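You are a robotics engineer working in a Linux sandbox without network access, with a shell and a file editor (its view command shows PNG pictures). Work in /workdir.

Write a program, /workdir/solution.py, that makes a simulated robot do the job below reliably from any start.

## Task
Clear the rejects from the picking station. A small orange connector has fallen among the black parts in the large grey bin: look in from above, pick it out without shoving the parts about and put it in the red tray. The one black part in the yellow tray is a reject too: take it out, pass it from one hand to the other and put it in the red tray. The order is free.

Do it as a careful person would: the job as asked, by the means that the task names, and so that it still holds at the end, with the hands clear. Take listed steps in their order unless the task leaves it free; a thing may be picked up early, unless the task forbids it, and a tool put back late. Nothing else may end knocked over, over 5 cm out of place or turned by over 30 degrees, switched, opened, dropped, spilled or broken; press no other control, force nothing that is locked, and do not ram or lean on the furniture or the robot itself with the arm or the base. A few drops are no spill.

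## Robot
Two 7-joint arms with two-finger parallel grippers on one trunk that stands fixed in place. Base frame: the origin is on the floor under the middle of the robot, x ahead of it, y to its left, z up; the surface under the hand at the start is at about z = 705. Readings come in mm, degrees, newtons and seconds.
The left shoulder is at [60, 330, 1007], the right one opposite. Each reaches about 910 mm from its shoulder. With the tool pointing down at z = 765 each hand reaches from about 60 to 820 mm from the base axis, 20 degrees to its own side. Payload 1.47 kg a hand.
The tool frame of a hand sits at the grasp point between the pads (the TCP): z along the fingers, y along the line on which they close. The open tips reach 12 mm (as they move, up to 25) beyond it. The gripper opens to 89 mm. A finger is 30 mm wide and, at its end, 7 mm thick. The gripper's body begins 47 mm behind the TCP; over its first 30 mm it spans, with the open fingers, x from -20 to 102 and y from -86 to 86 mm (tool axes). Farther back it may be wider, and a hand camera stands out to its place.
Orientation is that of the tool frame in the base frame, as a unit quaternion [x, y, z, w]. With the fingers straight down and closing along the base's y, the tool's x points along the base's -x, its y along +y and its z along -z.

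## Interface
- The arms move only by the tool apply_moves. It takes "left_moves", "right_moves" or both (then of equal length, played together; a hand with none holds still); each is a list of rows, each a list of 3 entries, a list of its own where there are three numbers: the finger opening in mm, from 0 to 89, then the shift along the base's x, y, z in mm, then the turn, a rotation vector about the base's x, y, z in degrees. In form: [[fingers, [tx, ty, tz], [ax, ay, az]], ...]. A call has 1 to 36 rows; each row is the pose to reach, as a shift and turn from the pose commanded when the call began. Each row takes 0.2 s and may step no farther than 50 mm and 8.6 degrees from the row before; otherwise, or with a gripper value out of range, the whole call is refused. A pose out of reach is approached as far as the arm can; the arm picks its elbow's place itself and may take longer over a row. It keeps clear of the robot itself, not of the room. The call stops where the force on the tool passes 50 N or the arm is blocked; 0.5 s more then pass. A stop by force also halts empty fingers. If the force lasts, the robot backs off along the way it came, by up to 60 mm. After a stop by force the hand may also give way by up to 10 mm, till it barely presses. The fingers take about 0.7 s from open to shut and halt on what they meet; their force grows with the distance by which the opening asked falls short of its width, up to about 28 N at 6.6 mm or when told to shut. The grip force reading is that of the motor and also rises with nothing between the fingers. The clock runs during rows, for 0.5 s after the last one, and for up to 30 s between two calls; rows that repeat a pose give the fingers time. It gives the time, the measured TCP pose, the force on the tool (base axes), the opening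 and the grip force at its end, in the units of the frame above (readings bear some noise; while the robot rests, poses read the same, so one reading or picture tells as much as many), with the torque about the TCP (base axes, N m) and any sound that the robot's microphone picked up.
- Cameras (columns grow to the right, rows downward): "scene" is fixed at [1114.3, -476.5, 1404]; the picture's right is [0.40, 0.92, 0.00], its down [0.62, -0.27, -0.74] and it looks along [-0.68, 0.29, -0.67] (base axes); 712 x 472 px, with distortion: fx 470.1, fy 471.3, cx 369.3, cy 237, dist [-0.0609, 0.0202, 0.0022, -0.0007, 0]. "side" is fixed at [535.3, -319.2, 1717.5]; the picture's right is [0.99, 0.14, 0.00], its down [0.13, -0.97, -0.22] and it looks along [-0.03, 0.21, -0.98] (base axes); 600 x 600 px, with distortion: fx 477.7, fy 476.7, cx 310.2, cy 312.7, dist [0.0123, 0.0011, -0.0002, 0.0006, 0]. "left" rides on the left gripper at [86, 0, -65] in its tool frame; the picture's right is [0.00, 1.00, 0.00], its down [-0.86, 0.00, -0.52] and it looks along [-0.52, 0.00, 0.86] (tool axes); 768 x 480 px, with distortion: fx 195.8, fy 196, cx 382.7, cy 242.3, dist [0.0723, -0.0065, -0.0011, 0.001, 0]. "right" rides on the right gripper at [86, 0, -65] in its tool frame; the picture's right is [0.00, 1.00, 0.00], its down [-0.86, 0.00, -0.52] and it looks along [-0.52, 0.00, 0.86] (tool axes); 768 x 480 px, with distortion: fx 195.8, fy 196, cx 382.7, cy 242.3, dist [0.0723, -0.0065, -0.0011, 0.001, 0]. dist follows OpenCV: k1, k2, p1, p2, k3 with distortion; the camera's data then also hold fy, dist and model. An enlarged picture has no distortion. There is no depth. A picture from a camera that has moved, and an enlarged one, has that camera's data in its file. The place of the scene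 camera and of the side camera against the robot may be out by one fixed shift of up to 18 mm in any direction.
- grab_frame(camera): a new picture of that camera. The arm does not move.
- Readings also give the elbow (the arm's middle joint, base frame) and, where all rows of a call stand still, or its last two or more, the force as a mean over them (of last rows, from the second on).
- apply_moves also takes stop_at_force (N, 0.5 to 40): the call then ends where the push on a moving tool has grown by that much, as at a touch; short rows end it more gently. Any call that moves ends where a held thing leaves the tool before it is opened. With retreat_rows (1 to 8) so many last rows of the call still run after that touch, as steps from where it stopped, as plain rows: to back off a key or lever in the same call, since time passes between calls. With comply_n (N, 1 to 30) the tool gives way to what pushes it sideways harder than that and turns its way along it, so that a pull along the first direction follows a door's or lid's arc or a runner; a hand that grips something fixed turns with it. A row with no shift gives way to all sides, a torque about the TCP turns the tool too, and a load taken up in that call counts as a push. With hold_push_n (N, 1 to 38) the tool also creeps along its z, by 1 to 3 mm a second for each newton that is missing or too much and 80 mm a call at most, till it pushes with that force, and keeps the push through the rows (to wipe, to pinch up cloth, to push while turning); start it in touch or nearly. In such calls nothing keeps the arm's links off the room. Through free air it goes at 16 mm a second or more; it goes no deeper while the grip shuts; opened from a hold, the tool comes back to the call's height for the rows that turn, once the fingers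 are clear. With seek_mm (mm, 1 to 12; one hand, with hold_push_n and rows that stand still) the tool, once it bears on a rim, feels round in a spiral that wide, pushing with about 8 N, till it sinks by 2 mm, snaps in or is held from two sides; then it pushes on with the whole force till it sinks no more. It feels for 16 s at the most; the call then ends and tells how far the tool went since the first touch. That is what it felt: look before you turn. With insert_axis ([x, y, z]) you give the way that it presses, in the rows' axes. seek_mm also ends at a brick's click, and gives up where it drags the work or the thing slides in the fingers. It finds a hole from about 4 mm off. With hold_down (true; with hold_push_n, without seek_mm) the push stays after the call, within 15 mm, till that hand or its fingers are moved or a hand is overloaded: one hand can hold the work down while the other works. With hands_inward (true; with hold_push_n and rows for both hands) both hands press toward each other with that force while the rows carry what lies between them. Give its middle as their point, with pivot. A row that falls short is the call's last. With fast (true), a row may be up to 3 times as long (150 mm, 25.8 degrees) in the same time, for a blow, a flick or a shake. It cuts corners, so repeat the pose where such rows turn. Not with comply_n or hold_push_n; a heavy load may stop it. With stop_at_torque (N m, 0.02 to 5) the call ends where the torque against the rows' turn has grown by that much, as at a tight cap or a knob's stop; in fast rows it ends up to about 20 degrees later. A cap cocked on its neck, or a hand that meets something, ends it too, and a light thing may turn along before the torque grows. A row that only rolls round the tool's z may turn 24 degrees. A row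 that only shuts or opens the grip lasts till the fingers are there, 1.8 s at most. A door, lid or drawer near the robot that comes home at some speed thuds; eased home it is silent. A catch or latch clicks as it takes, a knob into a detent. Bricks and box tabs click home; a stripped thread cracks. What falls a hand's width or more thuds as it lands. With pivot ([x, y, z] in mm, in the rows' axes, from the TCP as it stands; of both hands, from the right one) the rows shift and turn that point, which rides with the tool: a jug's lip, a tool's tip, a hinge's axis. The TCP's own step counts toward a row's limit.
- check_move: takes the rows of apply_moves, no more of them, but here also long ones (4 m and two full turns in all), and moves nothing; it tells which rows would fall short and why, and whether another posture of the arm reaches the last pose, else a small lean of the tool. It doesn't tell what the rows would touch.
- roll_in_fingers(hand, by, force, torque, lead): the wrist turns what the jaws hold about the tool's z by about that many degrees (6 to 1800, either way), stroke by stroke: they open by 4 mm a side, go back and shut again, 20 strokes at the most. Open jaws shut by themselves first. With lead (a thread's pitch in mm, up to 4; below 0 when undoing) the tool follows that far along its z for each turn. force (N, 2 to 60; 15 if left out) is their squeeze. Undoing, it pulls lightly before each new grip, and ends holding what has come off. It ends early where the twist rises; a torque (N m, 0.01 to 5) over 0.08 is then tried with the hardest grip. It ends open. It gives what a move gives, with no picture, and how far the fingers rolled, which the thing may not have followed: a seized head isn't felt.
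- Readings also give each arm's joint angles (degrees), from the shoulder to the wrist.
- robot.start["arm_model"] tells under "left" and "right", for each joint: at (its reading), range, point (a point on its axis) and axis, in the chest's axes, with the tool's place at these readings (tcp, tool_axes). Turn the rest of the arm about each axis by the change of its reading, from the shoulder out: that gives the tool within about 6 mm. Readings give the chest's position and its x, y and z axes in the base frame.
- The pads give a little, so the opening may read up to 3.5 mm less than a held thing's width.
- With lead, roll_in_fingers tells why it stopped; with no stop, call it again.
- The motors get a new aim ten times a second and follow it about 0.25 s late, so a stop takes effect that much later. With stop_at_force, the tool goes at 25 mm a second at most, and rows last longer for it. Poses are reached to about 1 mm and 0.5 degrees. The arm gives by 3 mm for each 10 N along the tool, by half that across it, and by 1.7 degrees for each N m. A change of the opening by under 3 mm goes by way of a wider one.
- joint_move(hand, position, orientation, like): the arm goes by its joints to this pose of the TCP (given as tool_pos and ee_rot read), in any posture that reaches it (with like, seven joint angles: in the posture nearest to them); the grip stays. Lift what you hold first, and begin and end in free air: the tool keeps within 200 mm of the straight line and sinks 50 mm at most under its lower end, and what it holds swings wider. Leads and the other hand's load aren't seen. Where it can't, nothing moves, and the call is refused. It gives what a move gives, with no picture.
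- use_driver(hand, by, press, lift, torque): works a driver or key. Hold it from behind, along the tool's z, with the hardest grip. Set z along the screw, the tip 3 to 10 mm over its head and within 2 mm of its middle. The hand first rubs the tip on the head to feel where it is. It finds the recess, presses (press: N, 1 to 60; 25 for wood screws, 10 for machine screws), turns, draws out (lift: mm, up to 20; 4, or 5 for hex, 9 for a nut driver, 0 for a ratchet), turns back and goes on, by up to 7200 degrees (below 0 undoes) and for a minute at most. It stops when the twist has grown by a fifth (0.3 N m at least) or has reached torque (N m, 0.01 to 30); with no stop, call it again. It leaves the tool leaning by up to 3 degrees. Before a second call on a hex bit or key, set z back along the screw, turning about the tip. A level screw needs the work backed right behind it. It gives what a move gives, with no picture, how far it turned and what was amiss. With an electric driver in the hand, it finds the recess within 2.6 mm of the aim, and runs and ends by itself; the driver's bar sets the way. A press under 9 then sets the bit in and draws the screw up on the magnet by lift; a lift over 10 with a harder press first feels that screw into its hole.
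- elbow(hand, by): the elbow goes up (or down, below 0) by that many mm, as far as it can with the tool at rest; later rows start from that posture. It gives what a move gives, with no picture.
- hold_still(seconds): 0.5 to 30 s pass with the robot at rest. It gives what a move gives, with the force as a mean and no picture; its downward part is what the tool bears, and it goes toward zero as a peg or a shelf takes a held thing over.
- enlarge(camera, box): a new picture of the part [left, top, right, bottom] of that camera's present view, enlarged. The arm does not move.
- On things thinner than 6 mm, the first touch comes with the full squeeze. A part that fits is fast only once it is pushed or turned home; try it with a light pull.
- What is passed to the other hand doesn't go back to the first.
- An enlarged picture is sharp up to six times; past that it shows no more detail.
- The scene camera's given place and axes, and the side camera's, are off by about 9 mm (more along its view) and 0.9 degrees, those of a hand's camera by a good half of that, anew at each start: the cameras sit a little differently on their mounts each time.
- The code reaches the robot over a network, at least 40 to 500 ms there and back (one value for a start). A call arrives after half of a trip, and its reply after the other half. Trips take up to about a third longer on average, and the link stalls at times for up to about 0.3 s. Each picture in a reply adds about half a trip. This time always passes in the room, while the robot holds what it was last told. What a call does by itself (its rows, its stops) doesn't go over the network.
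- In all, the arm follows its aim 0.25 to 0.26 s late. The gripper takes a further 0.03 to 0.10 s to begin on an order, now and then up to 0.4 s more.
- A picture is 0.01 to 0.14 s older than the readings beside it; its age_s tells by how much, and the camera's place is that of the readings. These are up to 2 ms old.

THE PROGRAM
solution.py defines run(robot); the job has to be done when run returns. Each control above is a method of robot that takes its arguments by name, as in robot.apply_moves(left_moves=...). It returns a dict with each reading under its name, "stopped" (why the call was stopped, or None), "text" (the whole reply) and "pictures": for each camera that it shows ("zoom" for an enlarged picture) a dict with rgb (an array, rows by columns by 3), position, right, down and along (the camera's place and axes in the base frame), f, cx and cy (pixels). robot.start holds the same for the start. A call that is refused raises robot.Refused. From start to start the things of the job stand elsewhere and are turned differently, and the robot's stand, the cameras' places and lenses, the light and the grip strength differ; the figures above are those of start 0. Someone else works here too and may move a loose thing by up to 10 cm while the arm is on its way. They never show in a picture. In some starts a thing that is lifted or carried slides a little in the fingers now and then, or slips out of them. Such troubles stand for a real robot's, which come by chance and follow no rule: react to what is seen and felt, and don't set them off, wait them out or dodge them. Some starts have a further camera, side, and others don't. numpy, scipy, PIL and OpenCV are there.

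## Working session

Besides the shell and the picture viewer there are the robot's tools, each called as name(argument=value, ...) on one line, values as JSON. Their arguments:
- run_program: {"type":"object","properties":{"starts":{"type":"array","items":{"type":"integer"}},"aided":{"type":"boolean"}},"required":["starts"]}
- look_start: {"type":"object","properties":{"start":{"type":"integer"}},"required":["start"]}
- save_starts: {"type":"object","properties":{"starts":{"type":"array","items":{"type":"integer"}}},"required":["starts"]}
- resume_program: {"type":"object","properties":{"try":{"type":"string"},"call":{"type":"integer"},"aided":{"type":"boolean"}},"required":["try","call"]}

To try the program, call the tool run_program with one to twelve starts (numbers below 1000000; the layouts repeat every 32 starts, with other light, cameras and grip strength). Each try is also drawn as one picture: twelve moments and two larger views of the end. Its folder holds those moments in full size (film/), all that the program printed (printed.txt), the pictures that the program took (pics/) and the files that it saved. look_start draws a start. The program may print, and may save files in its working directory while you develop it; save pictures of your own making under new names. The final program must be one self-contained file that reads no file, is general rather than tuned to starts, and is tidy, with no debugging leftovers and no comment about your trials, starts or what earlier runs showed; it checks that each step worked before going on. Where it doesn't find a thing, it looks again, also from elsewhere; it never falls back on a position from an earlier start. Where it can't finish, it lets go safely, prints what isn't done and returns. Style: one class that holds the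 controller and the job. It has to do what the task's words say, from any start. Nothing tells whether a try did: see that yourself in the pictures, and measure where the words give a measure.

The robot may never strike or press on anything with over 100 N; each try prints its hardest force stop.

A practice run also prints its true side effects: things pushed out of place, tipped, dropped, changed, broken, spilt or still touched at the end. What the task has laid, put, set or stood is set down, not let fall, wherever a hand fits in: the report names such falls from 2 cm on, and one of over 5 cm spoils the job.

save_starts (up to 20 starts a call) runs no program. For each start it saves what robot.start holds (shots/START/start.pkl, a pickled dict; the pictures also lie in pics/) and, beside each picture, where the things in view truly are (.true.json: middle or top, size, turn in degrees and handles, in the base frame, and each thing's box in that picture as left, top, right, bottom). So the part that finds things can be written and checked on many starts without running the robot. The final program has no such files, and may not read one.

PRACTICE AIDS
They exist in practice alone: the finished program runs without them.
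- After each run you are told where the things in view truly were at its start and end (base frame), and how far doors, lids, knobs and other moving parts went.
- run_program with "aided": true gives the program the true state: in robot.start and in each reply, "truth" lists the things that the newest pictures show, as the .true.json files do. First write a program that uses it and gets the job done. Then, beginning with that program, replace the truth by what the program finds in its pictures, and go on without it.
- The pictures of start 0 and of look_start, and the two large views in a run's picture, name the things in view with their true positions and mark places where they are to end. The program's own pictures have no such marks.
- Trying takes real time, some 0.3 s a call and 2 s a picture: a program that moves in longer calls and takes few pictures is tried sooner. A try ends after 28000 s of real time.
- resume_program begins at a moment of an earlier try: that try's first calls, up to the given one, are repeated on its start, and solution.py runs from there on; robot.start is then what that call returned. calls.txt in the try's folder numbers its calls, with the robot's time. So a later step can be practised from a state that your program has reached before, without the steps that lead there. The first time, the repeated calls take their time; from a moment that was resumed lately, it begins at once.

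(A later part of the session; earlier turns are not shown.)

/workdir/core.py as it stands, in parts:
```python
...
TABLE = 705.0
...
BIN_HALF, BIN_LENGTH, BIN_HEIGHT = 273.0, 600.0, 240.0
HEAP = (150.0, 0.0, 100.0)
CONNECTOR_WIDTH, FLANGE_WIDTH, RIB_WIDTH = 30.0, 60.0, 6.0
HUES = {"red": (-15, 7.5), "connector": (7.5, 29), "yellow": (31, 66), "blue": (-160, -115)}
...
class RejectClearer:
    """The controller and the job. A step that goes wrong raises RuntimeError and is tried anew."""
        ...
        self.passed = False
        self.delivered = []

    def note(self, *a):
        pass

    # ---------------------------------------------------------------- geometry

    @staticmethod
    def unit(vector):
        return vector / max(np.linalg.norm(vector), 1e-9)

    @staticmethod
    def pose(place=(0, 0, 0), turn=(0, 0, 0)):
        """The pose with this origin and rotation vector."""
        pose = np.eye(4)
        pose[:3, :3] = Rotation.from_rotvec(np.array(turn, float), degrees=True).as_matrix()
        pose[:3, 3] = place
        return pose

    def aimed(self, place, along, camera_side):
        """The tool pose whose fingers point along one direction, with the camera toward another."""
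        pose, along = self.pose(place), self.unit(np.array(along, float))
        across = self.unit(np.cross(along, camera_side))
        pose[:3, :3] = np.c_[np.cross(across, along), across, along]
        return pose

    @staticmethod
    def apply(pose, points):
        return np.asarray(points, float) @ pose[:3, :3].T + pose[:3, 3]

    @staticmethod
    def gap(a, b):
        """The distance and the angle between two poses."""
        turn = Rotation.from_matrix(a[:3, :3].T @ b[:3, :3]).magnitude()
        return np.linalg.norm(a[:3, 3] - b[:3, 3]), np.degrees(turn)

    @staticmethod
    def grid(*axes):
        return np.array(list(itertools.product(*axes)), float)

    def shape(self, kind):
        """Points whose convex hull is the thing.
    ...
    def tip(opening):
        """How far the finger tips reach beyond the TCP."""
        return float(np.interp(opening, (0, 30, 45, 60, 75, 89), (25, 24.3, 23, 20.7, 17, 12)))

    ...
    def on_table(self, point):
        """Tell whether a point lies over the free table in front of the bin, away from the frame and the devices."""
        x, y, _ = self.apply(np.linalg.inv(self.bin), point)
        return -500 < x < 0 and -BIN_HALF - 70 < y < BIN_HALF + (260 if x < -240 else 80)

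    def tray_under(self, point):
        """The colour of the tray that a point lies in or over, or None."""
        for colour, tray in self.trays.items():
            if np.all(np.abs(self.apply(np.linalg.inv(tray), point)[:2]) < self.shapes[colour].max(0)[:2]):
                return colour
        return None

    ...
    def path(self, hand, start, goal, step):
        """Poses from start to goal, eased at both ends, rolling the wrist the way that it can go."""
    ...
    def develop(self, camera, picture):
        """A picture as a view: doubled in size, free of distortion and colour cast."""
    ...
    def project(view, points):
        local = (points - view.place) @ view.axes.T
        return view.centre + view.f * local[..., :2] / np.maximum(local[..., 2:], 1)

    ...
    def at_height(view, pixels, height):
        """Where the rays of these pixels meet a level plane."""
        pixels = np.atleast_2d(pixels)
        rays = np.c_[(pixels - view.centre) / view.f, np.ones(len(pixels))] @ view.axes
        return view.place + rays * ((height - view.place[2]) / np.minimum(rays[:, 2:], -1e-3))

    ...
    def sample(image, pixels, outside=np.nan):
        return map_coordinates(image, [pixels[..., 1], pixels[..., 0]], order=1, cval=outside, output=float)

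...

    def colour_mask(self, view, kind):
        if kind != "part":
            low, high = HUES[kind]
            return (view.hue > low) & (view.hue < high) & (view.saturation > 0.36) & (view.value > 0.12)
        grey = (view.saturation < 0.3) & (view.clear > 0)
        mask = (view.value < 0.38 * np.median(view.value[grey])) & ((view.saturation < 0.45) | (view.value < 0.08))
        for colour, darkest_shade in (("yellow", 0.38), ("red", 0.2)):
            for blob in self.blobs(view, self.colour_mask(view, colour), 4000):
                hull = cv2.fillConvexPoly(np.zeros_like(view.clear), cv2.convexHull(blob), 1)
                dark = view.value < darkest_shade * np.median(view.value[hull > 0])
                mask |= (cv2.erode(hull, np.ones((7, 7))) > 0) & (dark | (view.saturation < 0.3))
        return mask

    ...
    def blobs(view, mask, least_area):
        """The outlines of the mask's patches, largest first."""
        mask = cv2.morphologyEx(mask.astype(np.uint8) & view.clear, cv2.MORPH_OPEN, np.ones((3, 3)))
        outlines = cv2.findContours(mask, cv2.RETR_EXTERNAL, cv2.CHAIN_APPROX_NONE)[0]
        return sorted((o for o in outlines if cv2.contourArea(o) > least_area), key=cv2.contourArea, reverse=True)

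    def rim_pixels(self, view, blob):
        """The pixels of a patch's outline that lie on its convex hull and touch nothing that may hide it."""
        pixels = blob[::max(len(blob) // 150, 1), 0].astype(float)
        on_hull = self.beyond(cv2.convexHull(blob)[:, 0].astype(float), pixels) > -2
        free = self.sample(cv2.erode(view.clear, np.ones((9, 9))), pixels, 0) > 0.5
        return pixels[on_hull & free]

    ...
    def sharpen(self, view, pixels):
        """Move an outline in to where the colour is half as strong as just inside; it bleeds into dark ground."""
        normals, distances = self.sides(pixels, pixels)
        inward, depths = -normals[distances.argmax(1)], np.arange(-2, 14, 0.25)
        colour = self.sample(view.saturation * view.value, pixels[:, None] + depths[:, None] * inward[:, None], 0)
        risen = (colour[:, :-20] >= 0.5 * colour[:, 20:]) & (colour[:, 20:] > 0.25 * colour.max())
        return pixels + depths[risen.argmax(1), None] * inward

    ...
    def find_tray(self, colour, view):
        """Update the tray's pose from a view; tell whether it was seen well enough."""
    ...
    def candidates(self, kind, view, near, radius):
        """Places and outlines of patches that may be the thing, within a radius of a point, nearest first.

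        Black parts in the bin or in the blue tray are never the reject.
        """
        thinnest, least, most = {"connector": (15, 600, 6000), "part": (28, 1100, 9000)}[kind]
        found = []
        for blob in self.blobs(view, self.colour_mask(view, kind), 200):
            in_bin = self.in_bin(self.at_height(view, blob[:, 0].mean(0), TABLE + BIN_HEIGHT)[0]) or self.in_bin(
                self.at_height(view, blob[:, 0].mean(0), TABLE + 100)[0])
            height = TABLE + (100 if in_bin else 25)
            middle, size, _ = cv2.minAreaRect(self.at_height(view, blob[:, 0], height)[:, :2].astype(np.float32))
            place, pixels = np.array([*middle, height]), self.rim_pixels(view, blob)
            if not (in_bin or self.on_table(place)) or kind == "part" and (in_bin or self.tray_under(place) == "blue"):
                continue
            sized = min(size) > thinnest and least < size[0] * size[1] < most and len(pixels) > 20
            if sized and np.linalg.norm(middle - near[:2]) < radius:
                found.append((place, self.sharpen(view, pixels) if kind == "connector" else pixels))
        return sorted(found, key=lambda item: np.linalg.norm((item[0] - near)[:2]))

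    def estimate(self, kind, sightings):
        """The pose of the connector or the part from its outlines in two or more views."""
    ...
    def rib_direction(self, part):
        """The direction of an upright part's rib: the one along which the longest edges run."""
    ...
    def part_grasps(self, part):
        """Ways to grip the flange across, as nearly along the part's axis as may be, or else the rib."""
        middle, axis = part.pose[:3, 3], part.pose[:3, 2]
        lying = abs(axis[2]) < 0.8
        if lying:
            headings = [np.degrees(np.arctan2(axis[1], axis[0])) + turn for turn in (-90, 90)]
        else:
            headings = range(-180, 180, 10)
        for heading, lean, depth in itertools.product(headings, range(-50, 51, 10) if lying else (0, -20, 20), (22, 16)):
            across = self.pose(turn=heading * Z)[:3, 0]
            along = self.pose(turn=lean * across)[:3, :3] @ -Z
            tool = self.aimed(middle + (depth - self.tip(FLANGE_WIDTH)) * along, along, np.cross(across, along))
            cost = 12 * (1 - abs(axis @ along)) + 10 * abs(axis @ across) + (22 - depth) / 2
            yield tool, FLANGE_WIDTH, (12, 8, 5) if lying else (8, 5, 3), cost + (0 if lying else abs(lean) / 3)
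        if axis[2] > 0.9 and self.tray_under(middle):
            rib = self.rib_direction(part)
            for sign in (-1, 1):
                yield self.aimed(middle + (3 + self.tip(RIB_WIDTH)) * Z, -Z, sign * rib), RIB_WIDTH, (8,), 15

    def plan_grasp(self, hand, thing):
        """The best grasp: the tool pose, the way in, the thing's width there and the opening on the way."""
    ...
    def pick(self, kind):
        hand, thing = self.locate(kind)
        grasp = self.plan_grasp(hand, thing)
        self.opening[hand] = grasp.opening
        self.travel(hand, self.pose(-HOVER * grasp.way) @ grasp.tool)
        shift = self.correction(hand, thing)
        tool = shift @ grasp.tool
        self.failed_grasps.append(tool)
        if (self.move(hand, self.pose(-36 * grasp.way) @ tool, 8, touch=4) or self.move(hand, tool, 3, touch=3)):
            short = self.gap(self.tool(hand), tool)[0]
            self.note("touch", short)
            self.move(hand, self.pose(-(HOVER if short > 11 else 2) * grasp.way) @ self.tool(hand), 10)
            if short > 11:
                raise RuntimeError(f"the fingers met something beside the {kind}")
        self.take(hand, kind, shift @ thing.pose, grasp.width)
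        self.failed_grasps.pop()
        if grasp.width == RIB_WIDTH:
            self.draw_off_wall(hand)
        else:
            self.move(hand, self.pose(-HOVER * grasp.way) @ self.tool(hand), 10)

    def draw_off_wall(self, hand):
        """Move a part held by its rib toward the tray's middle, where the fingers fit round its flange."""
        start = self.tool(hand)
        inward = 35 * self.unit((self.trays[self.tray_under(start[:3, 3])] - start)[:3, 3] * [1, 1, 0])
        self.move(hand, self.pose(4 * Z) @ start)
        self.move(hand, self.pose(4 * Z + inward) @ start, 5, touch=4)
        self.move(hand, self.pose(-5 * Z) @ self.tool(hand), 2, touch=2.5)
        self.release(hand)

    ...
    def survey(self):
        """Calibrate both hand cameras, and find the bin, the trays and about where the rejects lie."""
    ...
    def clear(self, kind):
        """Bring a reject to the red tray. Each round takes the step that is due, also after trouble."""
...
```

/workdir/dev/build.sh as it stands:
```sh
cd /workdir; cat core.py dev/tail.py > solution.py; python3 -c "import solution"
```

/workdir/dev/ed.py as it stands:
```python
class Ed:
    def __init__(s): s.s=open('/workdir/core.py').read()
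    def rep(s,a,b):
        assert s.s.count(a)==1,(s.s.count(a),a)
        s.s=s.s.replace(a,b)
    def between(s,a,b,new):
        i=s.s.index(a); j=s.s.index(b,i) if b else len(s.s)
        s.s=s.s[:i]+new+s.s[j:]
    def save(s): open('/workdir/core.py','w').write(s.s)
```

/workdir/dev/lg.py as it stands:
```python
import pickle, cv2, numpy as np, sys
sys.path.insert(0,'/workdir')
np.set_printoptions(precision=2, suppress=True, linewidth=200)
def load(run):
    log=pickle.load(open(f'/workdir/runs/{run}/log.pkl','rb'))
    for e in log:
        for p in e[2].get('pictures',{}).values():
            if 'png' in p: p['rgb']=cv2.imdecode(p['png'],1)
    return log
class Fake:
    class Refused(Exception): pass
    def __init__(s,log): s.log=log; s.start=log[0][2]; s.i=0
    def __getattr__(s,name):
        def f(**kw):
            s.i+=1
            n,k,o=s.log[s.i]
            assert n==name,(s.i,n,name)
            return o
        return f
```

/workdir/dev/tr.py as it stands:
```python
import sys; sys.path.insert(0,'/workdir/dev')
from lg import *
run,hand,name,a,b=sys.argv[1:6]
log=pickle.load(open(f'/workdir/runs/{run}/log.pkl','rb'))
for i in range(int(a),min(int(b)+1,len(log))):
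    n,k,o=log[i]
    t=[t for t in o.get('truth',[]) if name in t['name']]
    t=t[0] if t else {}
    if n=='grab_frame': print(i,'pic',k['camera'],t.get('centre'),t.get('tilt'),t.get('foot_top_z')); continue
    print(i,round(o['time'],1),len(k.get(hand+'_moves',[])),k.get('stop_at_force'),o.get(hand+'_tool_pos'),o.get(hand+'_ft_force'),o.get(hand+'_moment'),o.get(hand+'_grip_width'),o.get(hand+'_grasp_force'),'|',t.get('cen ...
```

View /workdir/dev/m1.png

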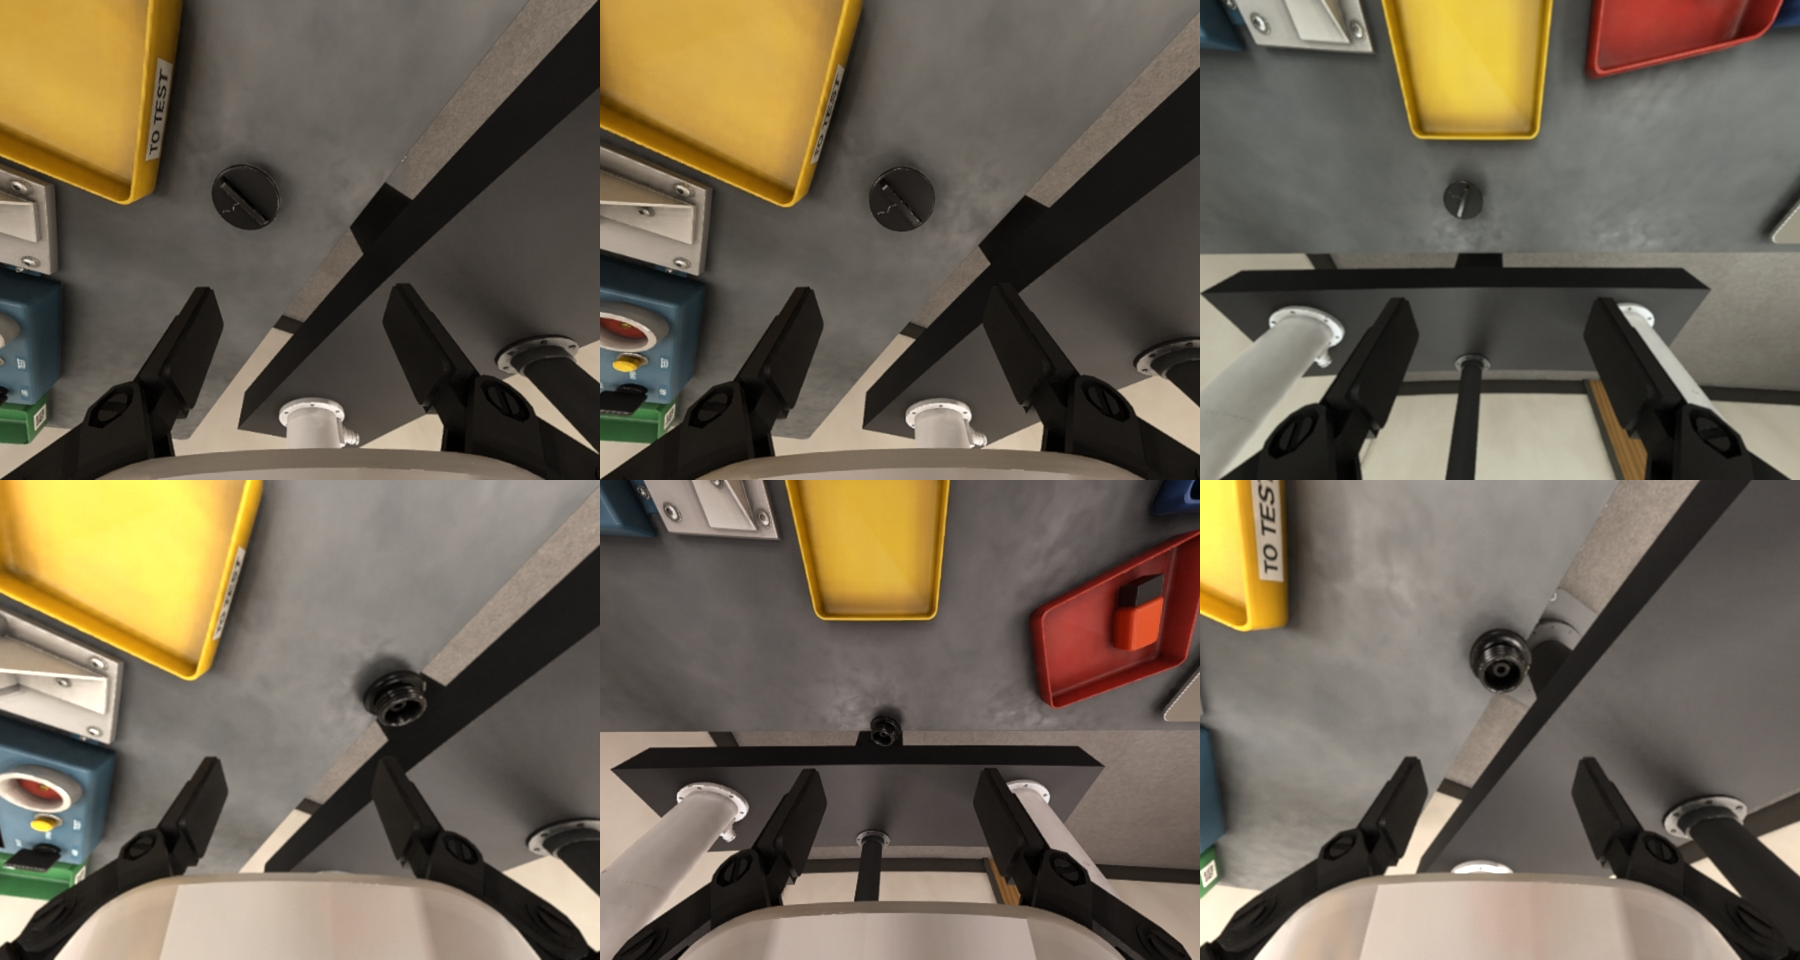

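```bash
cd /workdir && python3 - <<'EOF'
import sys; sys.path.insert(0,'/workdir/dev')
from lg import *
import core
log=load('012_start76'); job=core.RejectClearer(Fake(log)); job.survey(); ims=[]
for i in (49,51,53,56,58,121):
    job.state.update(log[i-1][2]); cam=log[i][1]['camera']; v=job.develop(cam,log[i][2]['pictures'][cam])
    c=job.project(v,np.array([337,-15,738.])).astype(int)
    grey=(v.saturation<0.3)&(v.clear>0); m=np.median(v.value[grey])
    crop=v.value[c[1]-130:c[1]+130,c[0]-130:c[0]+130]/m
    print(i,m,np.percentile(crop[110:150,110:150],(10,50,90)),np.percentile(crop[:20],(10,50,90)))
    im=np.dstack([np.clip(crop*170,0,255).astype(np.uint8)]*3)
    for t,col in ((0.38,(0,255,0)),(0.55,(0,0,255))):
        cv2.drawContours(im,cv2.findContours((crop<t).astype(np.uint8),cv2.RETR_EXTERNAL,cv2.CHAIN_APPROX_NONE)[0],-1,col,1)
    ims.append(im)
cv2.imwrite('dev/m1.png',np.hstack(ims))
EOF
```

```text
49 0.3187327 [0.06 0.28 0.43] [0.89 1.17 1.22]
51 0.38459778 [0.47 0.56 1.64] [0.87 1.02 1.09]
53 0.3413057 [0.26 0.36 0.45] [0.87 1.09 1.17]
56 0.4127394 [0.38 0.44 0.75] [0.62 0.88 1.88]
58 0.38778996 [0.57 0.62 1.26] [0.96 1.74 2.11]
121 0.35173577 [0.25 0.35 0.44] [0.88 1.1  1.19]
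```

View /workdir/dev/m1.png

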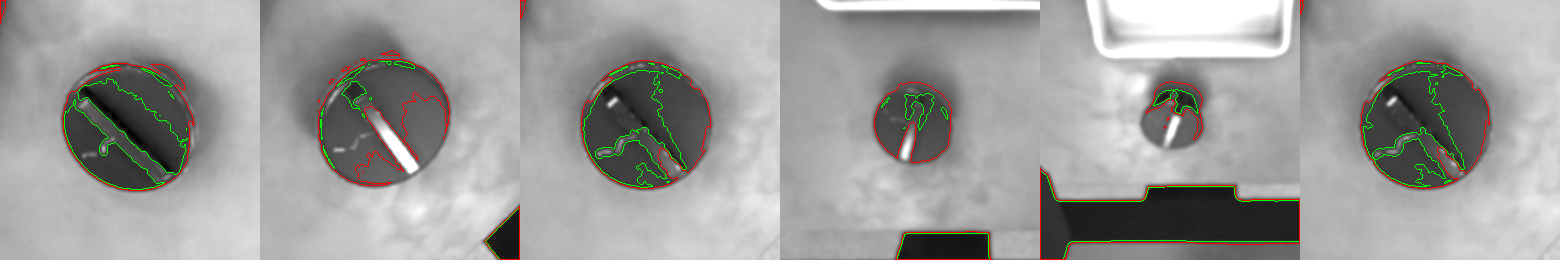

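```bash
cd /workdir && grep -n "grasp part\|gripped\|STOP\|PRINT" runs/011_start68/notes.txt | cut -c1-200 | head -12; python3 dev/tr.py 011_start68 left cracked 42 47; python3 - <<'EOF'
import sys; sys.path.insert(0,'/workdir/dev')
from lg import *
log=pickle.load(open('/workdir/runs/011_start68/log.pkl','rb'))
print(log[46][2]['text'][:300]); print(len(log[46][1]['left_moves']))
EOF
cat dev/slide.py; python3 dev/slide.py $(ls runs | grep "^009\|^01[012]") 2>&1 | cut -c1-150 | head -70
```

```text
10:[20 45s] gripped connector 30.20 [0.0, 0.4, -0.9]
14:[27 66s] STOP stopped in row 16 (right hand): the force on the tool changed by as much as was asked; the commanded pose now lies on the row's line, as far along as the tool got
19:[39 87s] grasp part [497.04  11.69 737.  ] [ 0.77 -0.64  0.  ] [-0.64 -0.77  0.  ] [ 0.  0. -1.] 76.00 0.40 33.62
21:[44 100s] gripped part 60.40 [0.1, -0.1, 0.4]
22:[46 108s] STOP stopped in row 18 (left hand): the held thing left the tool; the commanded pose is now the measured one
23:[46 108s] PRINT Trouble: the part slipped out of the left hand.
25:[73 151s] grasp part [431.36 102.52 934.95] [ 0.94 -0.34  0.  ] [-0.34 -0.94  0.  ] [ 0.  0. -1.] 76.00 1.65 36.30
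26:[75 155s] PRINT Trouble: the part has moved.
33:[96 188s] grasp part [484.35 124.54 900.33] [ 0.75 -0.43  0.5 ] [-0.5  -0.87  0.  ] [ 0.43 -0.25 -0.87] 76.00 1.92 15.95
34:[98 192s] PRINT Trouble: the part has moved.
37:[105 204s] grasp part [568.07 109.2  868.29] [-0.57  0.29 -0.77] [0.46 0.89 0.  ] [ 0.68 -0.35 -0.64] 76.00 89.70 -30.55
38:[105 204s] PRINT Trouble: the left hand has no room to grip the part.
42 94.0 7 4 [495.5, 12.6, 773.4] [0.3, 0.0, -0.8] [0.01, 0.04, 0.0] 76.0 0.0 | [500.0, 10.0, 729.0] 0 [709.0, 749.0]  
43 98.0 16 3 [497.2, 12.3, 738.3] [-0.2, -0.9, -0.1] [-0.02, 0.0, -0.01] 76.0 0.1 | [500.0, 10.0, 729.0] 0 [709.0, 749.0]  
44 99.8 3 None [497.3, 12.2, 738.6] [0.1, -0.1, 0.4] [-0.03, 0.01, -0.02] 60.4 28.0 | [500.0, 10.0, 729.0] 0 [709.0, 749.0]  
45 102.5 10 None [499.1, 12.3, 792.2] [0.6, 0.2, -0.1] [0.01, -0.03, 0.0] 60.4 28.4 | [502.0, 10.0, 776.0] 0 [756.0, 796.0]  
46 107.6 18 None [349.0, -39.6, 866.0] [0.6, 0.5, -0.3] [0.02, 0.0, -0.04] 0.0 22.3 | [299.0, -355.0, 735.0] 82 [699.0, 771.0] stopped in row 18 (left hand): the held thing left the tool; 
47 112.5 20 None [280.4, -26.3, 850.0] [0.1, -0.2, -0.6] [0.03, 0.03, 0.0] 0.0 23.0 | [448.0, -394.0, 733.0] 71 [687.0, 779.0]  
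time: 107.6
left_tool_pos: [349.0, -39.6, 866.0]
left_ee_rot: [0.687, 0.14, -0.165, 0.694]
left_ft_force: [0.6, 0.5, -0.3]
left_mean force: [0.11, -0.11, 0.03]
left_moment: [0.02, 0.0, -0.04]
left_grip_width: 0.0
left_grasp_force: 22.3
left_joint angles: [-35.3, 42.7, 57.5, 143.7, 97.7, 55.1, -61.4]
18
import sys; sys.path.insert(0,'/workdir/dev')
from lg import *
from scipy.spatial.transform import Rotation as R
for run in sys.argv[1:]:
    log=pickle.load(open(f'/workdir/runs/{run}/log.pkl','rb')); print('==',run)
    last={}
    for i,(n,k,o) in enumerate(log):
        if 'time' not in o: continue
        for hand in ('left','right'):
            f=np.linalg.norm(o[hand+'_ft_force'])
            if f>3: print('   force',i,hand,o[hand+'_ft_force'],o[hand+'_tool_pos'])
            if o[hand+'_grasp_force']<5: last.pop(hand,0); continue
            for t in o.get('truth',[]):
                if 'conn' in t['name'] or 'crack' in t['name']:
                    d=R.from_quat(o[hand+'_ee_rot']).inv().apply(np.subtract(t['centre'],o[hand+'_tool_pos']))
                    if np.linalg.norm(d)<60:
                        if hand not in last or np.linalg.norm(d-last[hand])>1.8:
                            print('  ',i,o['time'],hand,t['name'][:7],d.round(0),'tilt',t['tilt'],'h',np.diff(t['foot_top_z']),'w',o[hand+'_grip_width'],'new' if hand not in last else 'SLIDE'); last[hand]=d
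== 009_start12
   20 44.1 right orange  [ 2. -0. 19.] tilt 90 h [51.] w 29.9 new
   force 47 left [0.0, -0.2, 3.3] [497.8, -37.9, 739.3]
   47 104.0 left cracked [ 2. -0. 10.] tilt 0 h [40.] w 60.1 new
   49 111.2 left cracked [ 5. -0. 12.] tilt 90 h [86.] w 59.9 SLIDE
   force 52 left [-3.3, 1.3, 2.4] [347.9, -41.1, 867.9]
   force 52 right [3.3, -1.1, -0.2] [352.7, -50.9, 866.8]
   52 122.8 right cracked [-1. -0. -3.] tilt 90 h [86.] w 61.4 new
== 009_start19
   20 41.8 right orange  [ 5. -0. 14.] tilt 91 h [50.] w 30.0 new
   46 96.6 left cracked [ 1. -0. 10.] tilt 0 h [40.] w 61.5 new
   force 51 left [-3.9, 0.7, 1.5] [348.9, -41.1, 864.6]
   51 114.1 right cracked [ 1. -0.  1.] tilt 91 h [82.] w 60.4 new
== 009_start2
   20 44.5 right orange  [ 4.  0. 17.] tilt 90 h [51.] w 29.8 new
   45 102.2 left cracked [ 3.  0. 10.] tilt 0 h [40.] w 60.3 new
   force 50 left [-2.8, 2.1, 1.2] [347.3, -39.6, 866.6]
   force 50 right [2.1, -2.8, -0.7] [350.4, -49.7, 864.5]
   50 121.5 right cracked [ 0. -1. -0.] tilt 92 h [82.] w 62.2 new
== 009_start32
   21 44.3 right orange  [ 6. -0. 19.] tilt 92 h [52.] w 29.9 new
   46 96.1 left cracked [3. 0. 9.] tilt 0 h [40.] w 60.2 new
   force 51 right [3.1, -0.4, 0.3] [351.4, -49.1, 866.5]
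   51 113.8 right cracked [-2.  0.  0.] tilt 90 h [81.] w 61.6 new
== 009_start33
   20 45.1 right orange  [ 4. -1. 16.] tilt 91 h [50.] w 29.9 new
   21 47.8 right orange  [ 1. -0. 26.] tilt 91 h [57.] w 29.9 SLIDE
   26 60.0 right orange  [ 0. -0. 31.] tilt 90 h [43.] w 29.9 SLIDE
   28 63.4 right orange  [-0.  0. 35.] tilt 90 h [44.] w 29.9 SLIDE
   46 101.0 left cracked [ 4.  0. 11.] tilt 0 h [40.] w 60.4 new
   force 51 left [-2.6, 2.0, 0.6] [347.8, -40.2, 864.2]
   force 51 right [2.2, -2.6, -0.1] [352.1, -49.5, 864.2]
   51 119.7 right cracked [-2. -0. -2.] tilt 90 h [81.] w 61.6 new
== 009_start34
   20 47.1 right orange  [ 7. -1. 15.] tilt 90 h [51.] w 29.9 new
   22 53.4 right orange  [ 6. -0. 18.] tilt 90 h [60.] w 29.9 SLIDE
   45 105.9 left cracked [ 2.  0. 11.] tilt 0 h [40.] w 60.9 new
   force 50 left [-2.3, 0.7, 2.1] [350.0, -39.8, 865.9]
   50 124.7 right cracked [ 1. -1. -2.] tilt 91 h [87.] w 62.0 new
== 009_start35
   20 43.9 right orange  [ 5.  0. 16.] tilt 91 h [50.] w 30.0 new
   45 100.7 left cracked [ 2.  0. 10.] tilt 0 h [40.] w 61.7 new
   force 50 left [-3.5, 1.1, 0.4] [348.6, -40.3, 865.6]
   force 50 right [2.8, -1.8, 0.4] [350.0, -47.8, 864.5]
   50 119.0 right cracked [ 0. -0. -2.] tilt 91 h [82.] w 60.6 new
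== 009_start36
   24 65.3 right orange  [ 6.  0. 17.] tilt 90 h [51.] w 30.2 new
   29 80.4 right orange  [ 5. -0. 21.] tilt 90 h [31.] w 30.2 SLIDE
   59 145.9 left cracked [ 2. -0. 11.] tilt 0 h [40.] w 61.1 new
   61 154.3 left cracked [-0. -1. 16.] tilt 90 h [62.] w 60.7 SLIDE
   64 166.2 right cracked [-2. -1. -8.] tilt 91 h [62.] w 61.9 new
== 009_start37
   20 40.9 right orange  [ 1.  0. 15.] tilt 90 h [51.] w 30.1 new
   54 107.2 left cracked [ 1.  0. 11.] tilt 0 h [40.] w 61.6 new
   force 59 right [2.8, -1.4, 0.1] [351.6, -48.6, 865.3]
   59 125.5 right cracked [ 0. -1. -2.] tilt 91 h [86.] w 61.4 new
== 009_start38
   20 46.2 right orange  [ 6. -0. 16.] tilt 90 h [51.] w 29.9 new
   23 56.3 right orange  [ 5.  0. 18.] tilt 90 h [45.] w 29.9 SLIDE
   46 105.1 left cracked [ 2. -0. 11.] tilt 0 h [40.] w 60.9 new
   48 112.4 left cracked [ 4.  0. 13.] tilt 91 h [86.] w 60.3 SLIDE
   force 51 left [-2.3, -0.7, 2.0] [349.9, -38.9, 863.8]
   force 51 right [3.1, -0.8, -0.3] [353.0, -47.5, 862.8]
   51 123.9 right cracked [ 0. -0. -4.] tilt 90 h [86.] w 61.3 new
== 009_start39
   24 53.6 right orange  [ 6. -0. 17.] tilt 89 h [51.] w 29.9 new
   25 56.2 right orange  [ 1. -1. 28.] tilt 91 h [60.] w 29.9 SLIDE
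   27 62.6 right orange  [ 1. -0. 31.] tilt 91 h [36.] w 29.9 SLIDE
   50 108.1 left cracked [2. 0. 9.] tilt 0 h [40.] w 60.5 new
   force 55 left [-2.0, 1.9, 1.9] [349.4, -40.4, 866.3]
```

```bash
cd /workdir && cp core.py dev/core_v4b.py && python3 - <<'EOF'
import sys; sys.path.insert(0,'dev')
from ed import Ed
e=Ed()
e.between('    def colour_mask(self, view, kind):','    @staticmethod\n    def blobs(','''    @staticmethod
    def colour_mask(view, colour):
        low, high = HUES[colour]
        return (view.hue > low) & (view.hue < high) & (view.saturation > 0.36) & (view.value > 0.12)

    def black_blobs(self, view):
        """The outlines of black things, sharpest first. As they shine a little, each is cut at several shades."""
        in_trays = np.zeros(view.clear.shape, bool)
        for colour, darkest_shade in (("yellow", 0.38), ("red", 0.2)):
            for blob in self.blobs(view, self.colour_mask(view, colour), 4000):
                hull = cv2.fillConvexPoly(np.zeros_like(view.clear), cv2.convexHull(blob), 1)
                dark = view.value < darkest_shade * np.median(view.value[hull > 0])
                in_trays |= (cv2.erode(hull, np.ones((7, 7))) > 0) & (dark | (view.saturation < 0.3))
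        shade = view.value / np.median(view.value[(view.saturation < 0.3) & (view.clear > 0)])
        colourless = (view.saturation < 0.45) | (view.value < 0.08)
        slope = np.hypot(*np.gradient(cv2.GaussianBlur(shade, (0, 0), 2)))

        def sharpness(blob):
            corners = cv2.convexHull(blob)[:, 0]
            lengths = np.linalg.norm(np.roll(corners, -1, axis=0) - corners, axis=1)
            sides = np.linspace(corners, np.roll(corners, -1, axis=0), 8)
            return np.average(self.sample(slope, sides, 0).mean(0), weights=lengths)

        masks = [in_trays | colourless & (shade < limit) for limit in (0.3, 0.42, 0.55, 0.7)]
        return sorted((blob for mask in masks for blob in self.blobs(view, mask, 200)), key=sharpness, reverse=True)

''')
e.rep('''        for blob in self.blobs(view, self.colour_mask(view, kind), 200):
            in_bin''','''        for blob in self.black_blobs(view) if kind == "part" else self.blobs(view, self.colour_mask(view, kind), 200):
            in_bin''')
e.rep('''            if sized and np.linalg.norm(middle - near[:2]) < radius:
''','''            new = all(np.linalg.norm(place - other) > 30 for other, _ in found)
            if sized and new and np.linalg.norm(middle - near[:2]) < radius:
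''')
e.rep('''        if axis[2] > 0.9 and self.tray_under(middle):
            rib = self.rib_direction(part)
            for sign in (-1, 1):
                yield self.aimed(middle + (3 + self.tip(RIB_WIDTH)) * Z, -Z, sign * rib), RIB_WIDTH, (8,), 15
''','''        if not self.tray_under(middle):
            return
        for sign in (-1, 1):
            if lying:
                along = -self.unit(Z - axis * axis[2])
                place = middle - 6 * axis + (8 - self.tip(PART_LENGTH)) * along
                yield self.aimed(place, along, sign * np.cross(axis, along)), PART_LENGTH, (8, 5), 22
            elif axis[2] > 0.9:
                place = middle + (3 + self.tip(RIB_WIDTH)) * Z
                yield self.aimed(place, -Z, sign * self.rib_direction(part)), RIB_WIDTH, (8,), 15
''')
e.rep('''"""Ways to grip the flange across, as nearly along the part's axis as may be, or else the rib."""''',
      '''"""Ways to grip the flange across, nearly along the part's axis; by a tray's wall, its rib or its ends."""''')
e.rep('''CONNECTOR_WIDTH, FLANGE_WIDTH, RIB_WIDTH = 30.0, 60.0, 6.0''','''CONNECTOR_WIDTH, FLANGE_WIDTH, RIB_WIDTH, PART_LENGTH = 30.0, 60.0, 6.0, 40.0''')
e.rep('''        if grasp.width == RIB_WIDTH:''','''        if kind == "part" and grasp.width < FLANGE_WIDTH:''')
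e.rep('''"""Move a part held by its rib toward the tray's middle, where the fingers fit round its flange."""''',
      '''"""Move a part held by its rib or ends toward the tray's middle, where the fingers fit round its flange."""''')
e.save()
EOF
cat > dev/t_cand.py <<'EOF'
# compare old/new part candidates against the truth in logged aided runs
import sys,glob,time; sys.path.insert(0,'/workdir/dev')
from lg import *
import core, core_v4b
from multiprocessing import Pool
def one(run):
    log=load(run); out=[]
    jobs=[]
    job=core.RejectClearer(Fake(log))
    try: job.survey()
    except AssertionError: return []
    old=core_v4b.RejectClearer(Fake(log)); old.bin=job.bin; old.trays=job.trays; old.mount=job.mount
    n_=0
    for i,(n,k,o) in enumerate(log):
        if n!='grab_frame':
            job.state.update(o); old.state.update(o); continue
        if i<28: continue
        t=[t for t in o.get('truth',[]) if 'cracked' in t['name']]
        if not t: continue
        c=np.array(t[0]['centre'])
        if c[2]>745 or c[2]<700 or job.state[k['camera']+'_grasp_force']>5: continue
        v=job.develop(k['camera'],o['pictures'][k['camera']])
        if np.linalg.norm((v.place-c)[:2])>200: continue
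        n_+=1
        if n_>16: break
        res=[]
        for j in (old,job):
            t0=time.process_time(); f=j.candidates('part',v,c,330); dt=time.process_time()-t0
            d=[np.linalg.norm((p-c)[:2]) for p,_ in f]
            hit=[x for x in zip(d,f) if x[0]<30]
            res+=[len(hit),len(d)-len(hit),cv2.contourArea(cv2.convexHull(hit[0][1][1].astype(np.float32)))**.5 if hit else 0,dt]
        out.append((run,i,job.tray_under(c),res))
    return out
if __name__=='__main__':
    runs=[r.split('/')[-1] for r in sorted(glob.glob('/workdir/runs/01[012]_*'))]
    with Pool(4) as p: R=sum(p.map(one,runs),[])
    pickle.dump(R,open('/workdir/dev/cand.pkl','wb'))
    for where in (None,'yellow','red'):
        A=np.array([r[3] for r in R if r[2]==where]); print(where,len(A),'old hit',(A[:,0]>0).sum(),'fp',A[:,1].sum(),'new hit',(A[:,4]>0).sum(),'fp',A[:,5].sum(),'t',A[:,3].mean(),A[:,7].mean())
        m=(A[:,0]>0)&(A[:,4]>0); print('  size ratio',np.percentile(A[m,6]/A[m,2],(0,5,50,95,100)))
    print([r[:3] for r in R if r[3][0]>0 and r[3][4]==0])
    print([r[:3] for r in R if r[3][4]==0])
EOF
nproc; timeout 560 python3 dev/t_cand.py
```

```text
2
None 50 old hit 20 fp 0.0 new hit 32 fp 11.0 t 0.047187142059999305 0.13540067881999904
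  size ratio [0.87 0.96 1.02 1.5  1.6 ]
yellow 192 old hit 180 fp 25.0 new hit 180 fp 104.0 t 0.050401111640624933 0.1459732325156249
  size ratio [1. 1. 1. 1. 1.]
red 34 old hit 34 fp 1.0 new hit 34 fp 18.0 t 0.05514630100000093 0.15450542173529425
  size ratio [1.   1.01 1.01 1.02 1.03]
[]
[('011_start66', 32, 'yellow'), ('011_start68', 65, None), ('011_start69', 49, 'yellow'), ('011_start69', 51, 'yellow'), ('011_start69', 53, 'yellow'), ('011_start70', 46, 'yellow'), ('012_start71', 58, 'yellow'), ('012_start71', 60, 'yellow'), ('012_start71', 62, 'yellow'), ('012_start71', 65, 'yellow'), ('012_start72', 60, None), ('012_start72', 80, None), ('012_start72', 84, None), ('012_start72', 104, None), ('012_start72', 108, None), ('012_start72', 128, None), ('012_start72', 132, None), ('012_start72', 152, None), ('012_start72', 156, None), ('012_start73', 50, None), ('012_start73', 52, None), ('012_start73', 54, None), ('012_start77', 60, None), ('012_start77', 62, None), ('012_start77', 78, None), ('012_start77', 80, None), ('012_start77', 100, None), ('012_start78', 49, 'yellow'), ('012_start78', 51, 'yellow'), ('012_start78', 53, 'yellow')]
```

```bash
cd /workdir && cat > dev/t_fp.py <<'EOF'
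import sys,glob,time,random; sys.path.insert(0,'/workdir/dev')
from lg import *
import core
R=pickle.load(open('/workdir/dev/cand.pkl','rb'))
random.seed(1)
sel=[r for r in R if r[3][5]>0]; sel=random.sample(sel,26)+random.sample([r for r in R if r[2]is None and r[3][4]>0],8)
ims=[];last=None
for run,i,_,_ in sorted(sel):
    if run!=last:
        log=load(run); job=core.RejectClearer(Fake(log)); job.survey(); last=run
    for e in log[:i]:
        if e[0]!='grab_frame': job.state.update(e[2])
    n,k,o=log[i]; c=np.array([t for t in o['truth'] if 'cracked' in t['name']][0]['centre'])
    v=job.develop(k['camera'],o['pictures'][k['camera']])
    shade=v.value/np.median(v.value[(v.saturation<0.3)&(v.clear>0)]); slope=np.hypot(*np.gradient(cv2.GaussianBlur(shade,(0,0),2)))
    im=cv2.cvtColor(np.dstack([v.hue%360,v.saturation,np.clip(v.value,0,1)**0.7]).astype(np.float32),cv2.COLOR_HSV2BGR); im=(np.clip(im,0,1)*255).astype(np.uint8)
    for p,px in job.candidates('part',v,c,330):
        hull=cv2.convexHull(px.astype(np.int32)); cs=hull[:,0]; L=np.linalg.norm(np.roll(cs,-1,0)-cs,axis=1); S=job.sample(slope,np.linspace(cs,np.roll(cs,-1,0),8),0)
        s=np.average(S.mean(0),weights=L); true=np.linalg.norm((p-c)[:2])<30
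        a=np.pad(im,((130,130),(130,130),(0,0))); cv2.polylines(a,[hull+130],True,(0,255,0) if true else (0,0,255),1); m=px.mean(0).astype(int)+130
        a=cv2.resize(a[m[1]-130:m[1]+130,m[0]-130:m[0]+130],(150,150),interpolation=cv2.INTER_AREA); cv2.putText(a,f'{s*1000:.0f}',(3,15),0,.55,(0,255,0) if true else (0,0,255),2); ims.append((true,s,a))
ims.sort(key=lambda x:x[:2]); print([(int(t),round(s*1000)) for t,s,_ in ims])
A=[a for t,s,a in ims if not t][-36:]+[a for t,s,a in ims if t][:12]; A+=[A[0]*0]*(-len(A)%12)
cv2.imwrite('dev/m1.png',np.vstack([np.hstack(A[k:k+12]) for k in range(0,len(A),12)]))
EOF
python3 dev/t_fp.py
```

```text
[(0, 13), (0, 14), (0, 15), (0, 15), (0, 16), (0, 16), (0, 17), (0, 18), (0, 18), (0, 18), (0, 18), (0, 20), (0, 22), (0, 23), (0, 24), (0, 24), (0, 27), (0, 29), (0, 29), (0, 30), (0, 30), (0, 33), (0, 52), (0, 54), (0, 54), (0, 54), (0, 57), (0, 63), (0, 66), (0, 71), (0, 100), (1, 32), (1, 42), (1, 42), (1, 42), (1, 56), (1, 63), (1, 68), (1, 76), (1, 91), (1, 92), (1, 93), (1, 102), (1, 113), (1, 116), (1, 126), (1, 133), (1, 135), (1, 136), (1, 137), (1, 139), (1, 143), (1, 145), (1, 155), (1, 156), (1, 158), (1, 166), (1, 167), (1, 170), (1, 171), (1, 175), (1, 181), (1, 191), (1, 192)]
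```

View /workdir/dev/m1.png

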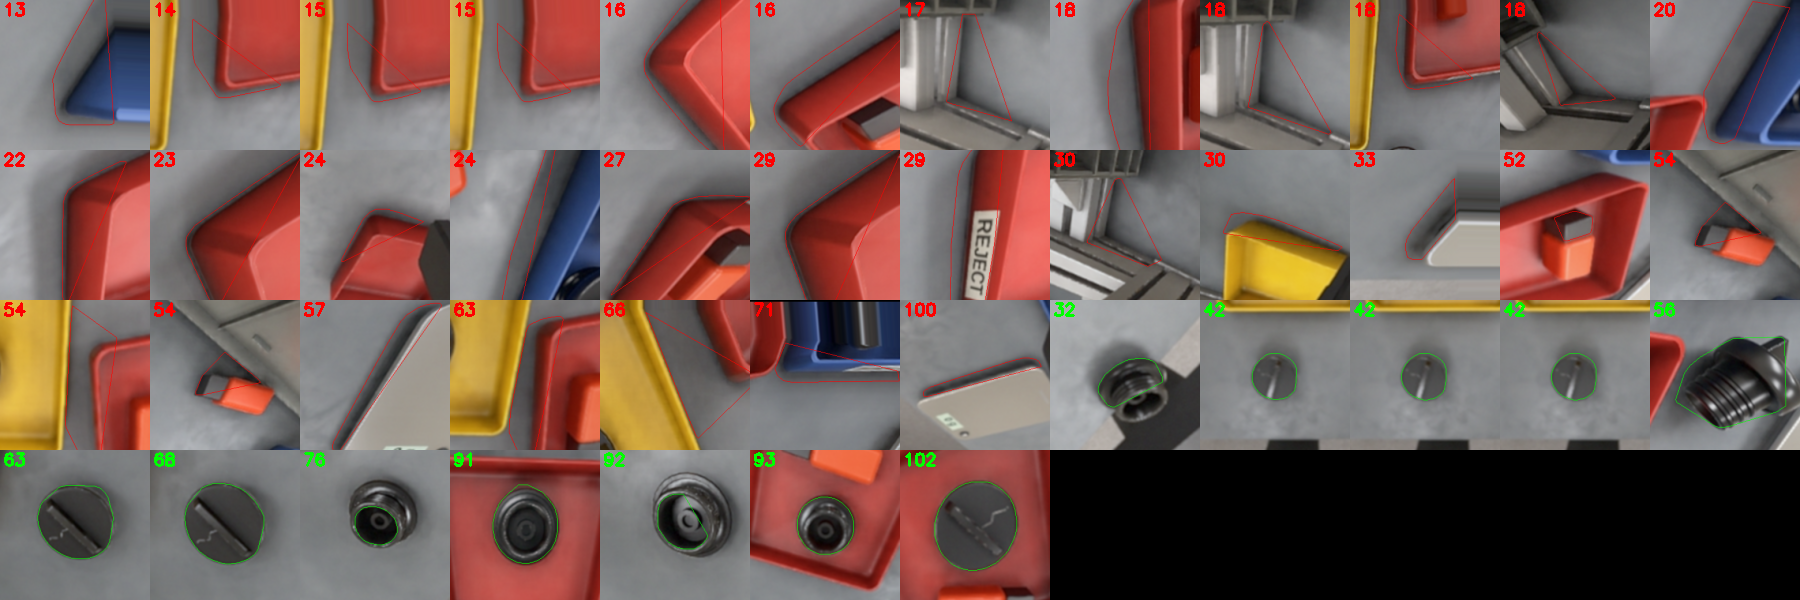

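```bash
cd /workdir && cat > dev/t_cand2.py <<'EOF'
import sys,glob,time; sys.path.insert(0,'/workdir/dev')
from lg import *
import core
from multiprocessing import Pool
def one(run):
    log=load(run); out=[]
    job=core.RejectClearer(Fake(log))
    try: job.survey()
    except AssertionError: return []
    n_=0
    for i,(n,k,o) in enumerate(log):
        if n!='grab_frame':
            job.state.update(o); continue
        if i<28: continue
        t=[t for t in o.get('truth',[]) if 'cracked' in t['name']]
        if not t: continue
        c=np.array(t[0]['centre'])
        if c[2]>745 or c[2]<700 or job.state[k['camera']+'_grasp_force']>5: continue
        v=job.develop(k['camera'],o['pictures'][k['camera']])
        if np.linalg.norm((v.place-c)[:2])>200: continue
        n_+=1
        if n_>16: break
        B=[]
        for b in job.black_blobs(v):
            mid,size,_=cv2.minAreaRect(job.at_height(v,b[:,0],730)[:,:2].astype(np.float32))
            p=np.array([*mid,730]); d=np.linalg.norm((p-c)[:2])
            if min(size)>25 and max(size)<140 and job.on_table(p) and job.tray_under(p)!='blue' and d<330 and len(job.rim_pixels(v,b))>20:
                B.append((d,min(size),max(size),cv2.contourArea(b)/cv2.contourArea(cv2.convexHull(b))))
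        out.append((run,i,job.tray_under(c),np.array(B).reshape(-1,4)))
    return out
if __name__=='__main__':
    runs=[r.split('/')[-1] for r in sorted(glob.glob('/workdir/runs/01[012]_*')+glob.glob('/workdir/runs/009_*'))]
    with Pool(2) as p: R=sum(p.map(one,runs),[])
    pickle.dump(R,open('/workdir/dev/cand2.pkl','wb'))
EOF
timeout 570 python3 dev/t_cand2.py; python3 - <<'EOF'
import pickle,numpy as np
np.set_printoptions(precision=2, suppress=True, linewidth=200)
R=pickle.load(open('/workdir/dev/cand2.pkl','rb'))
for w in (None,'yellow','red'):
    T=np.array([max(r[3][r[3][:,0]<20],key=lambda b:b[3]*(b[1]>40)) for r in R if r[2]==w and (r[3][:,0]<20).any()])
    print(w,len(T)); print(np.percentile(T,(0,2,10,50,90,98,100),axis=0))
for lo,hi,sol in ((28,140,0),(36,100,.5),(40,100,.6),(40,100,.7),(42,95,.75)):
    ok=lambda B:(B[:,1]>lo)&(B[:,2]<hi)&(B[:,3]>sol)
    print(lo,hi,sol,'hits',[sum((ok(r[3])&(r[3][:,0]<20)).any() for r in R if r[2]==w) for w in (None,'yellow','red')],'fp',sum((ok(r[3])&(r[3][:,0]>40)).any() for r in R))
EOF
```

```text
None 32
[[ 0.71 34.18 49.97  0.59]
 [ 1.77 34.18 50.09  0.6 ]
 [ 3.08 51.   54.03  0.75]
 [ 5.03 59.37 63.99  0.94]
 [ 8.44 63.12 73.65  0.98]
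 [16.15 63.76 78.53  0.98]
 [16.23 63.77 81.93  0.98]]
yellow 238
[[ 0.08 30.8  56.33  0.8 ]
 [ 0.57 45.48 60.4   0.92]
 [ 1.73 60.5  61.6   0.98]
 [ 3.38 62.4  63.05  0.99]
 [ 6.43 64.05 66.23  0.99]
 [ 7.79 64.94 72.04  0.99]
 [16.35 66.15 88.6   0.99]]
red 46
[[ 0.52 48.57 55.8   0.98]
 [ 0.64 48.89 56.07  0.99]
 [ 1.27 55.28 56.43  0.99]
 [ 2.47 56.73 57.58  0.99]
 [ 6.35 62.2  63.52  0.99]
 [ 7.19 63.32 64.38  0.99]
 [ 8.11 63.57 67.7   0.99]]
28 140 0 hits [np.int64(32), np.int64(238), np.int64(46)] fp 107
36 100 0.5 hits [np.int64(30), np.int64(237), np.int64(46)] fp 10
40 100 0.6 hits [np.int64(29), np.int64(237), np.int64(46)] fp 8
40 100 0.7 hits [np.int64(29), np.int64(237), np.int64(46)] fp 8
42 95 0.75 hits [np.int64(27), np.int64(237), np.int64(46)] fp 1
```

```bash
cd /workdir && python3 - <<'EOF'
import sys; sys.path.insert(0,'dev')
from ed import Ed
e=Ed()
e.between('    def candidates(self, kind, view, near, radius):','    def estimate(','''    def candidates(self, kind, view, near, radius):
        """Places and outlines of patches that may be the thing, within a radius of a point, nearest first.

        Black parts in the bin or in the blue tray are never the reject.
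        """
        part, found = kind == "part", []
        narrowest, shortest, longest, fullness = (41, 45, 95, 0.7) if part else (15, 30, 110, 0.3)
        for blob in self.black_blobs(view) if part else self.blobs(view, self.colour_mask(view, kind), 200):
            in_bin = any(self.in_bin(self.at_height(view, blob[:, 0].mean(0), TABLE + height)[0])
                         for height in (HEAP[2], BIN_HEIGHT))
            height = TABLE + (HEAP[2] if in_bin else 25)
            middle, size, _ = cv2.minAreaRect(self.at_height(view, blob[:, 0], height)[:, :2].astype(np.float32))
            place, pixels = np.array([*middle, height]), self.rim_pixels(view, blob)
            if not (in_bin or self.on_table(place)) or part and (in_bin or self.tray_under(place) == "blue"):
                continue
            sized = min(size) > narrowest and shortest < max(size) < longest and len(pixels) > 20
            full = cv2.contourArea(blob) > fullness * cv2.contourArea(cv2.convexHull(blob))
            new = all(np.linalg.norm(place - other) > 30 for other, _ in found)
            if sized and full and new and np.linalg.norm(middle - near[:2]) < radius:
                found.append((place, pixels if part else self.sharpen(view, pixels)))
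        return sorted(found, key=lambda item: np.linalg.norm((item[0] - near)[:2]))

''')
e.save()
EOF
sh dev/build.sh; python3 - <<'EOF'
import sys; sys.path.insert(0,'/workdir/dev')
from lg import *
import core
# offline: placement plan for start 75, and the grasp for the lying part of start 78
log=load('012_start78'); job=core.RejectClearer(Fake(log)); job.survey(); job.note=print
for run,idx in (('012_start78',(59,61,63)),('012_start76',(49,51,53))):
    log=load(run); job=core.RejectClearer(Fake(log)); job.survey(); job.note=print
    S=[]
    for i in idx:
        job.state.update(log[i-1][2]); cam=log[i][1]['camera']; v=job.develop(cam,log[i][2]['pictures'][cam])
        c=np.array([t for t in log[i][2]['truth'] if 'cracked' in t['name']][0]['centre'])
        S+=[(v,p) for _,p in job.candidates('part',v,c,130)[:1]]
    job.find_tray('yellow',v)
    pose,err=job.estimate('part',S); print(len(S),c,pose[:3,3],pose[:3,2],err)
    from types import SimpleNamespace as N
    job.plan_grasp('left',N(kind='part',pose=pose,sightings=S))
EOF
```

```text
tray yellow [501.48 -89.55 705.08] 89.54170060926714 0.8245936040541496
3 [ 531. -135.  737.] [ 524.5  -132.18  735.35] [-0.96  0.06  0.26] 0.6603165157398277
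grasp part [ 525.49 -132.25  735.8 ] [ 0.64 -0.04  0.77] [-0.07 -1.   -0.  ] [ 0.76 -0.05 -0.64] 84.0 37.10286966030794 -7.520415445610354Traceback (most recent call last):
  File "<stdin>", line 16, in <module>
  File "/workdir/core.py", line 795, in plan_grasp
    raise RuntimeError(f"the {hand} hand has no room to grip the {thing.kind}")
RuntimeError: the left hand has no room to grip the part
```

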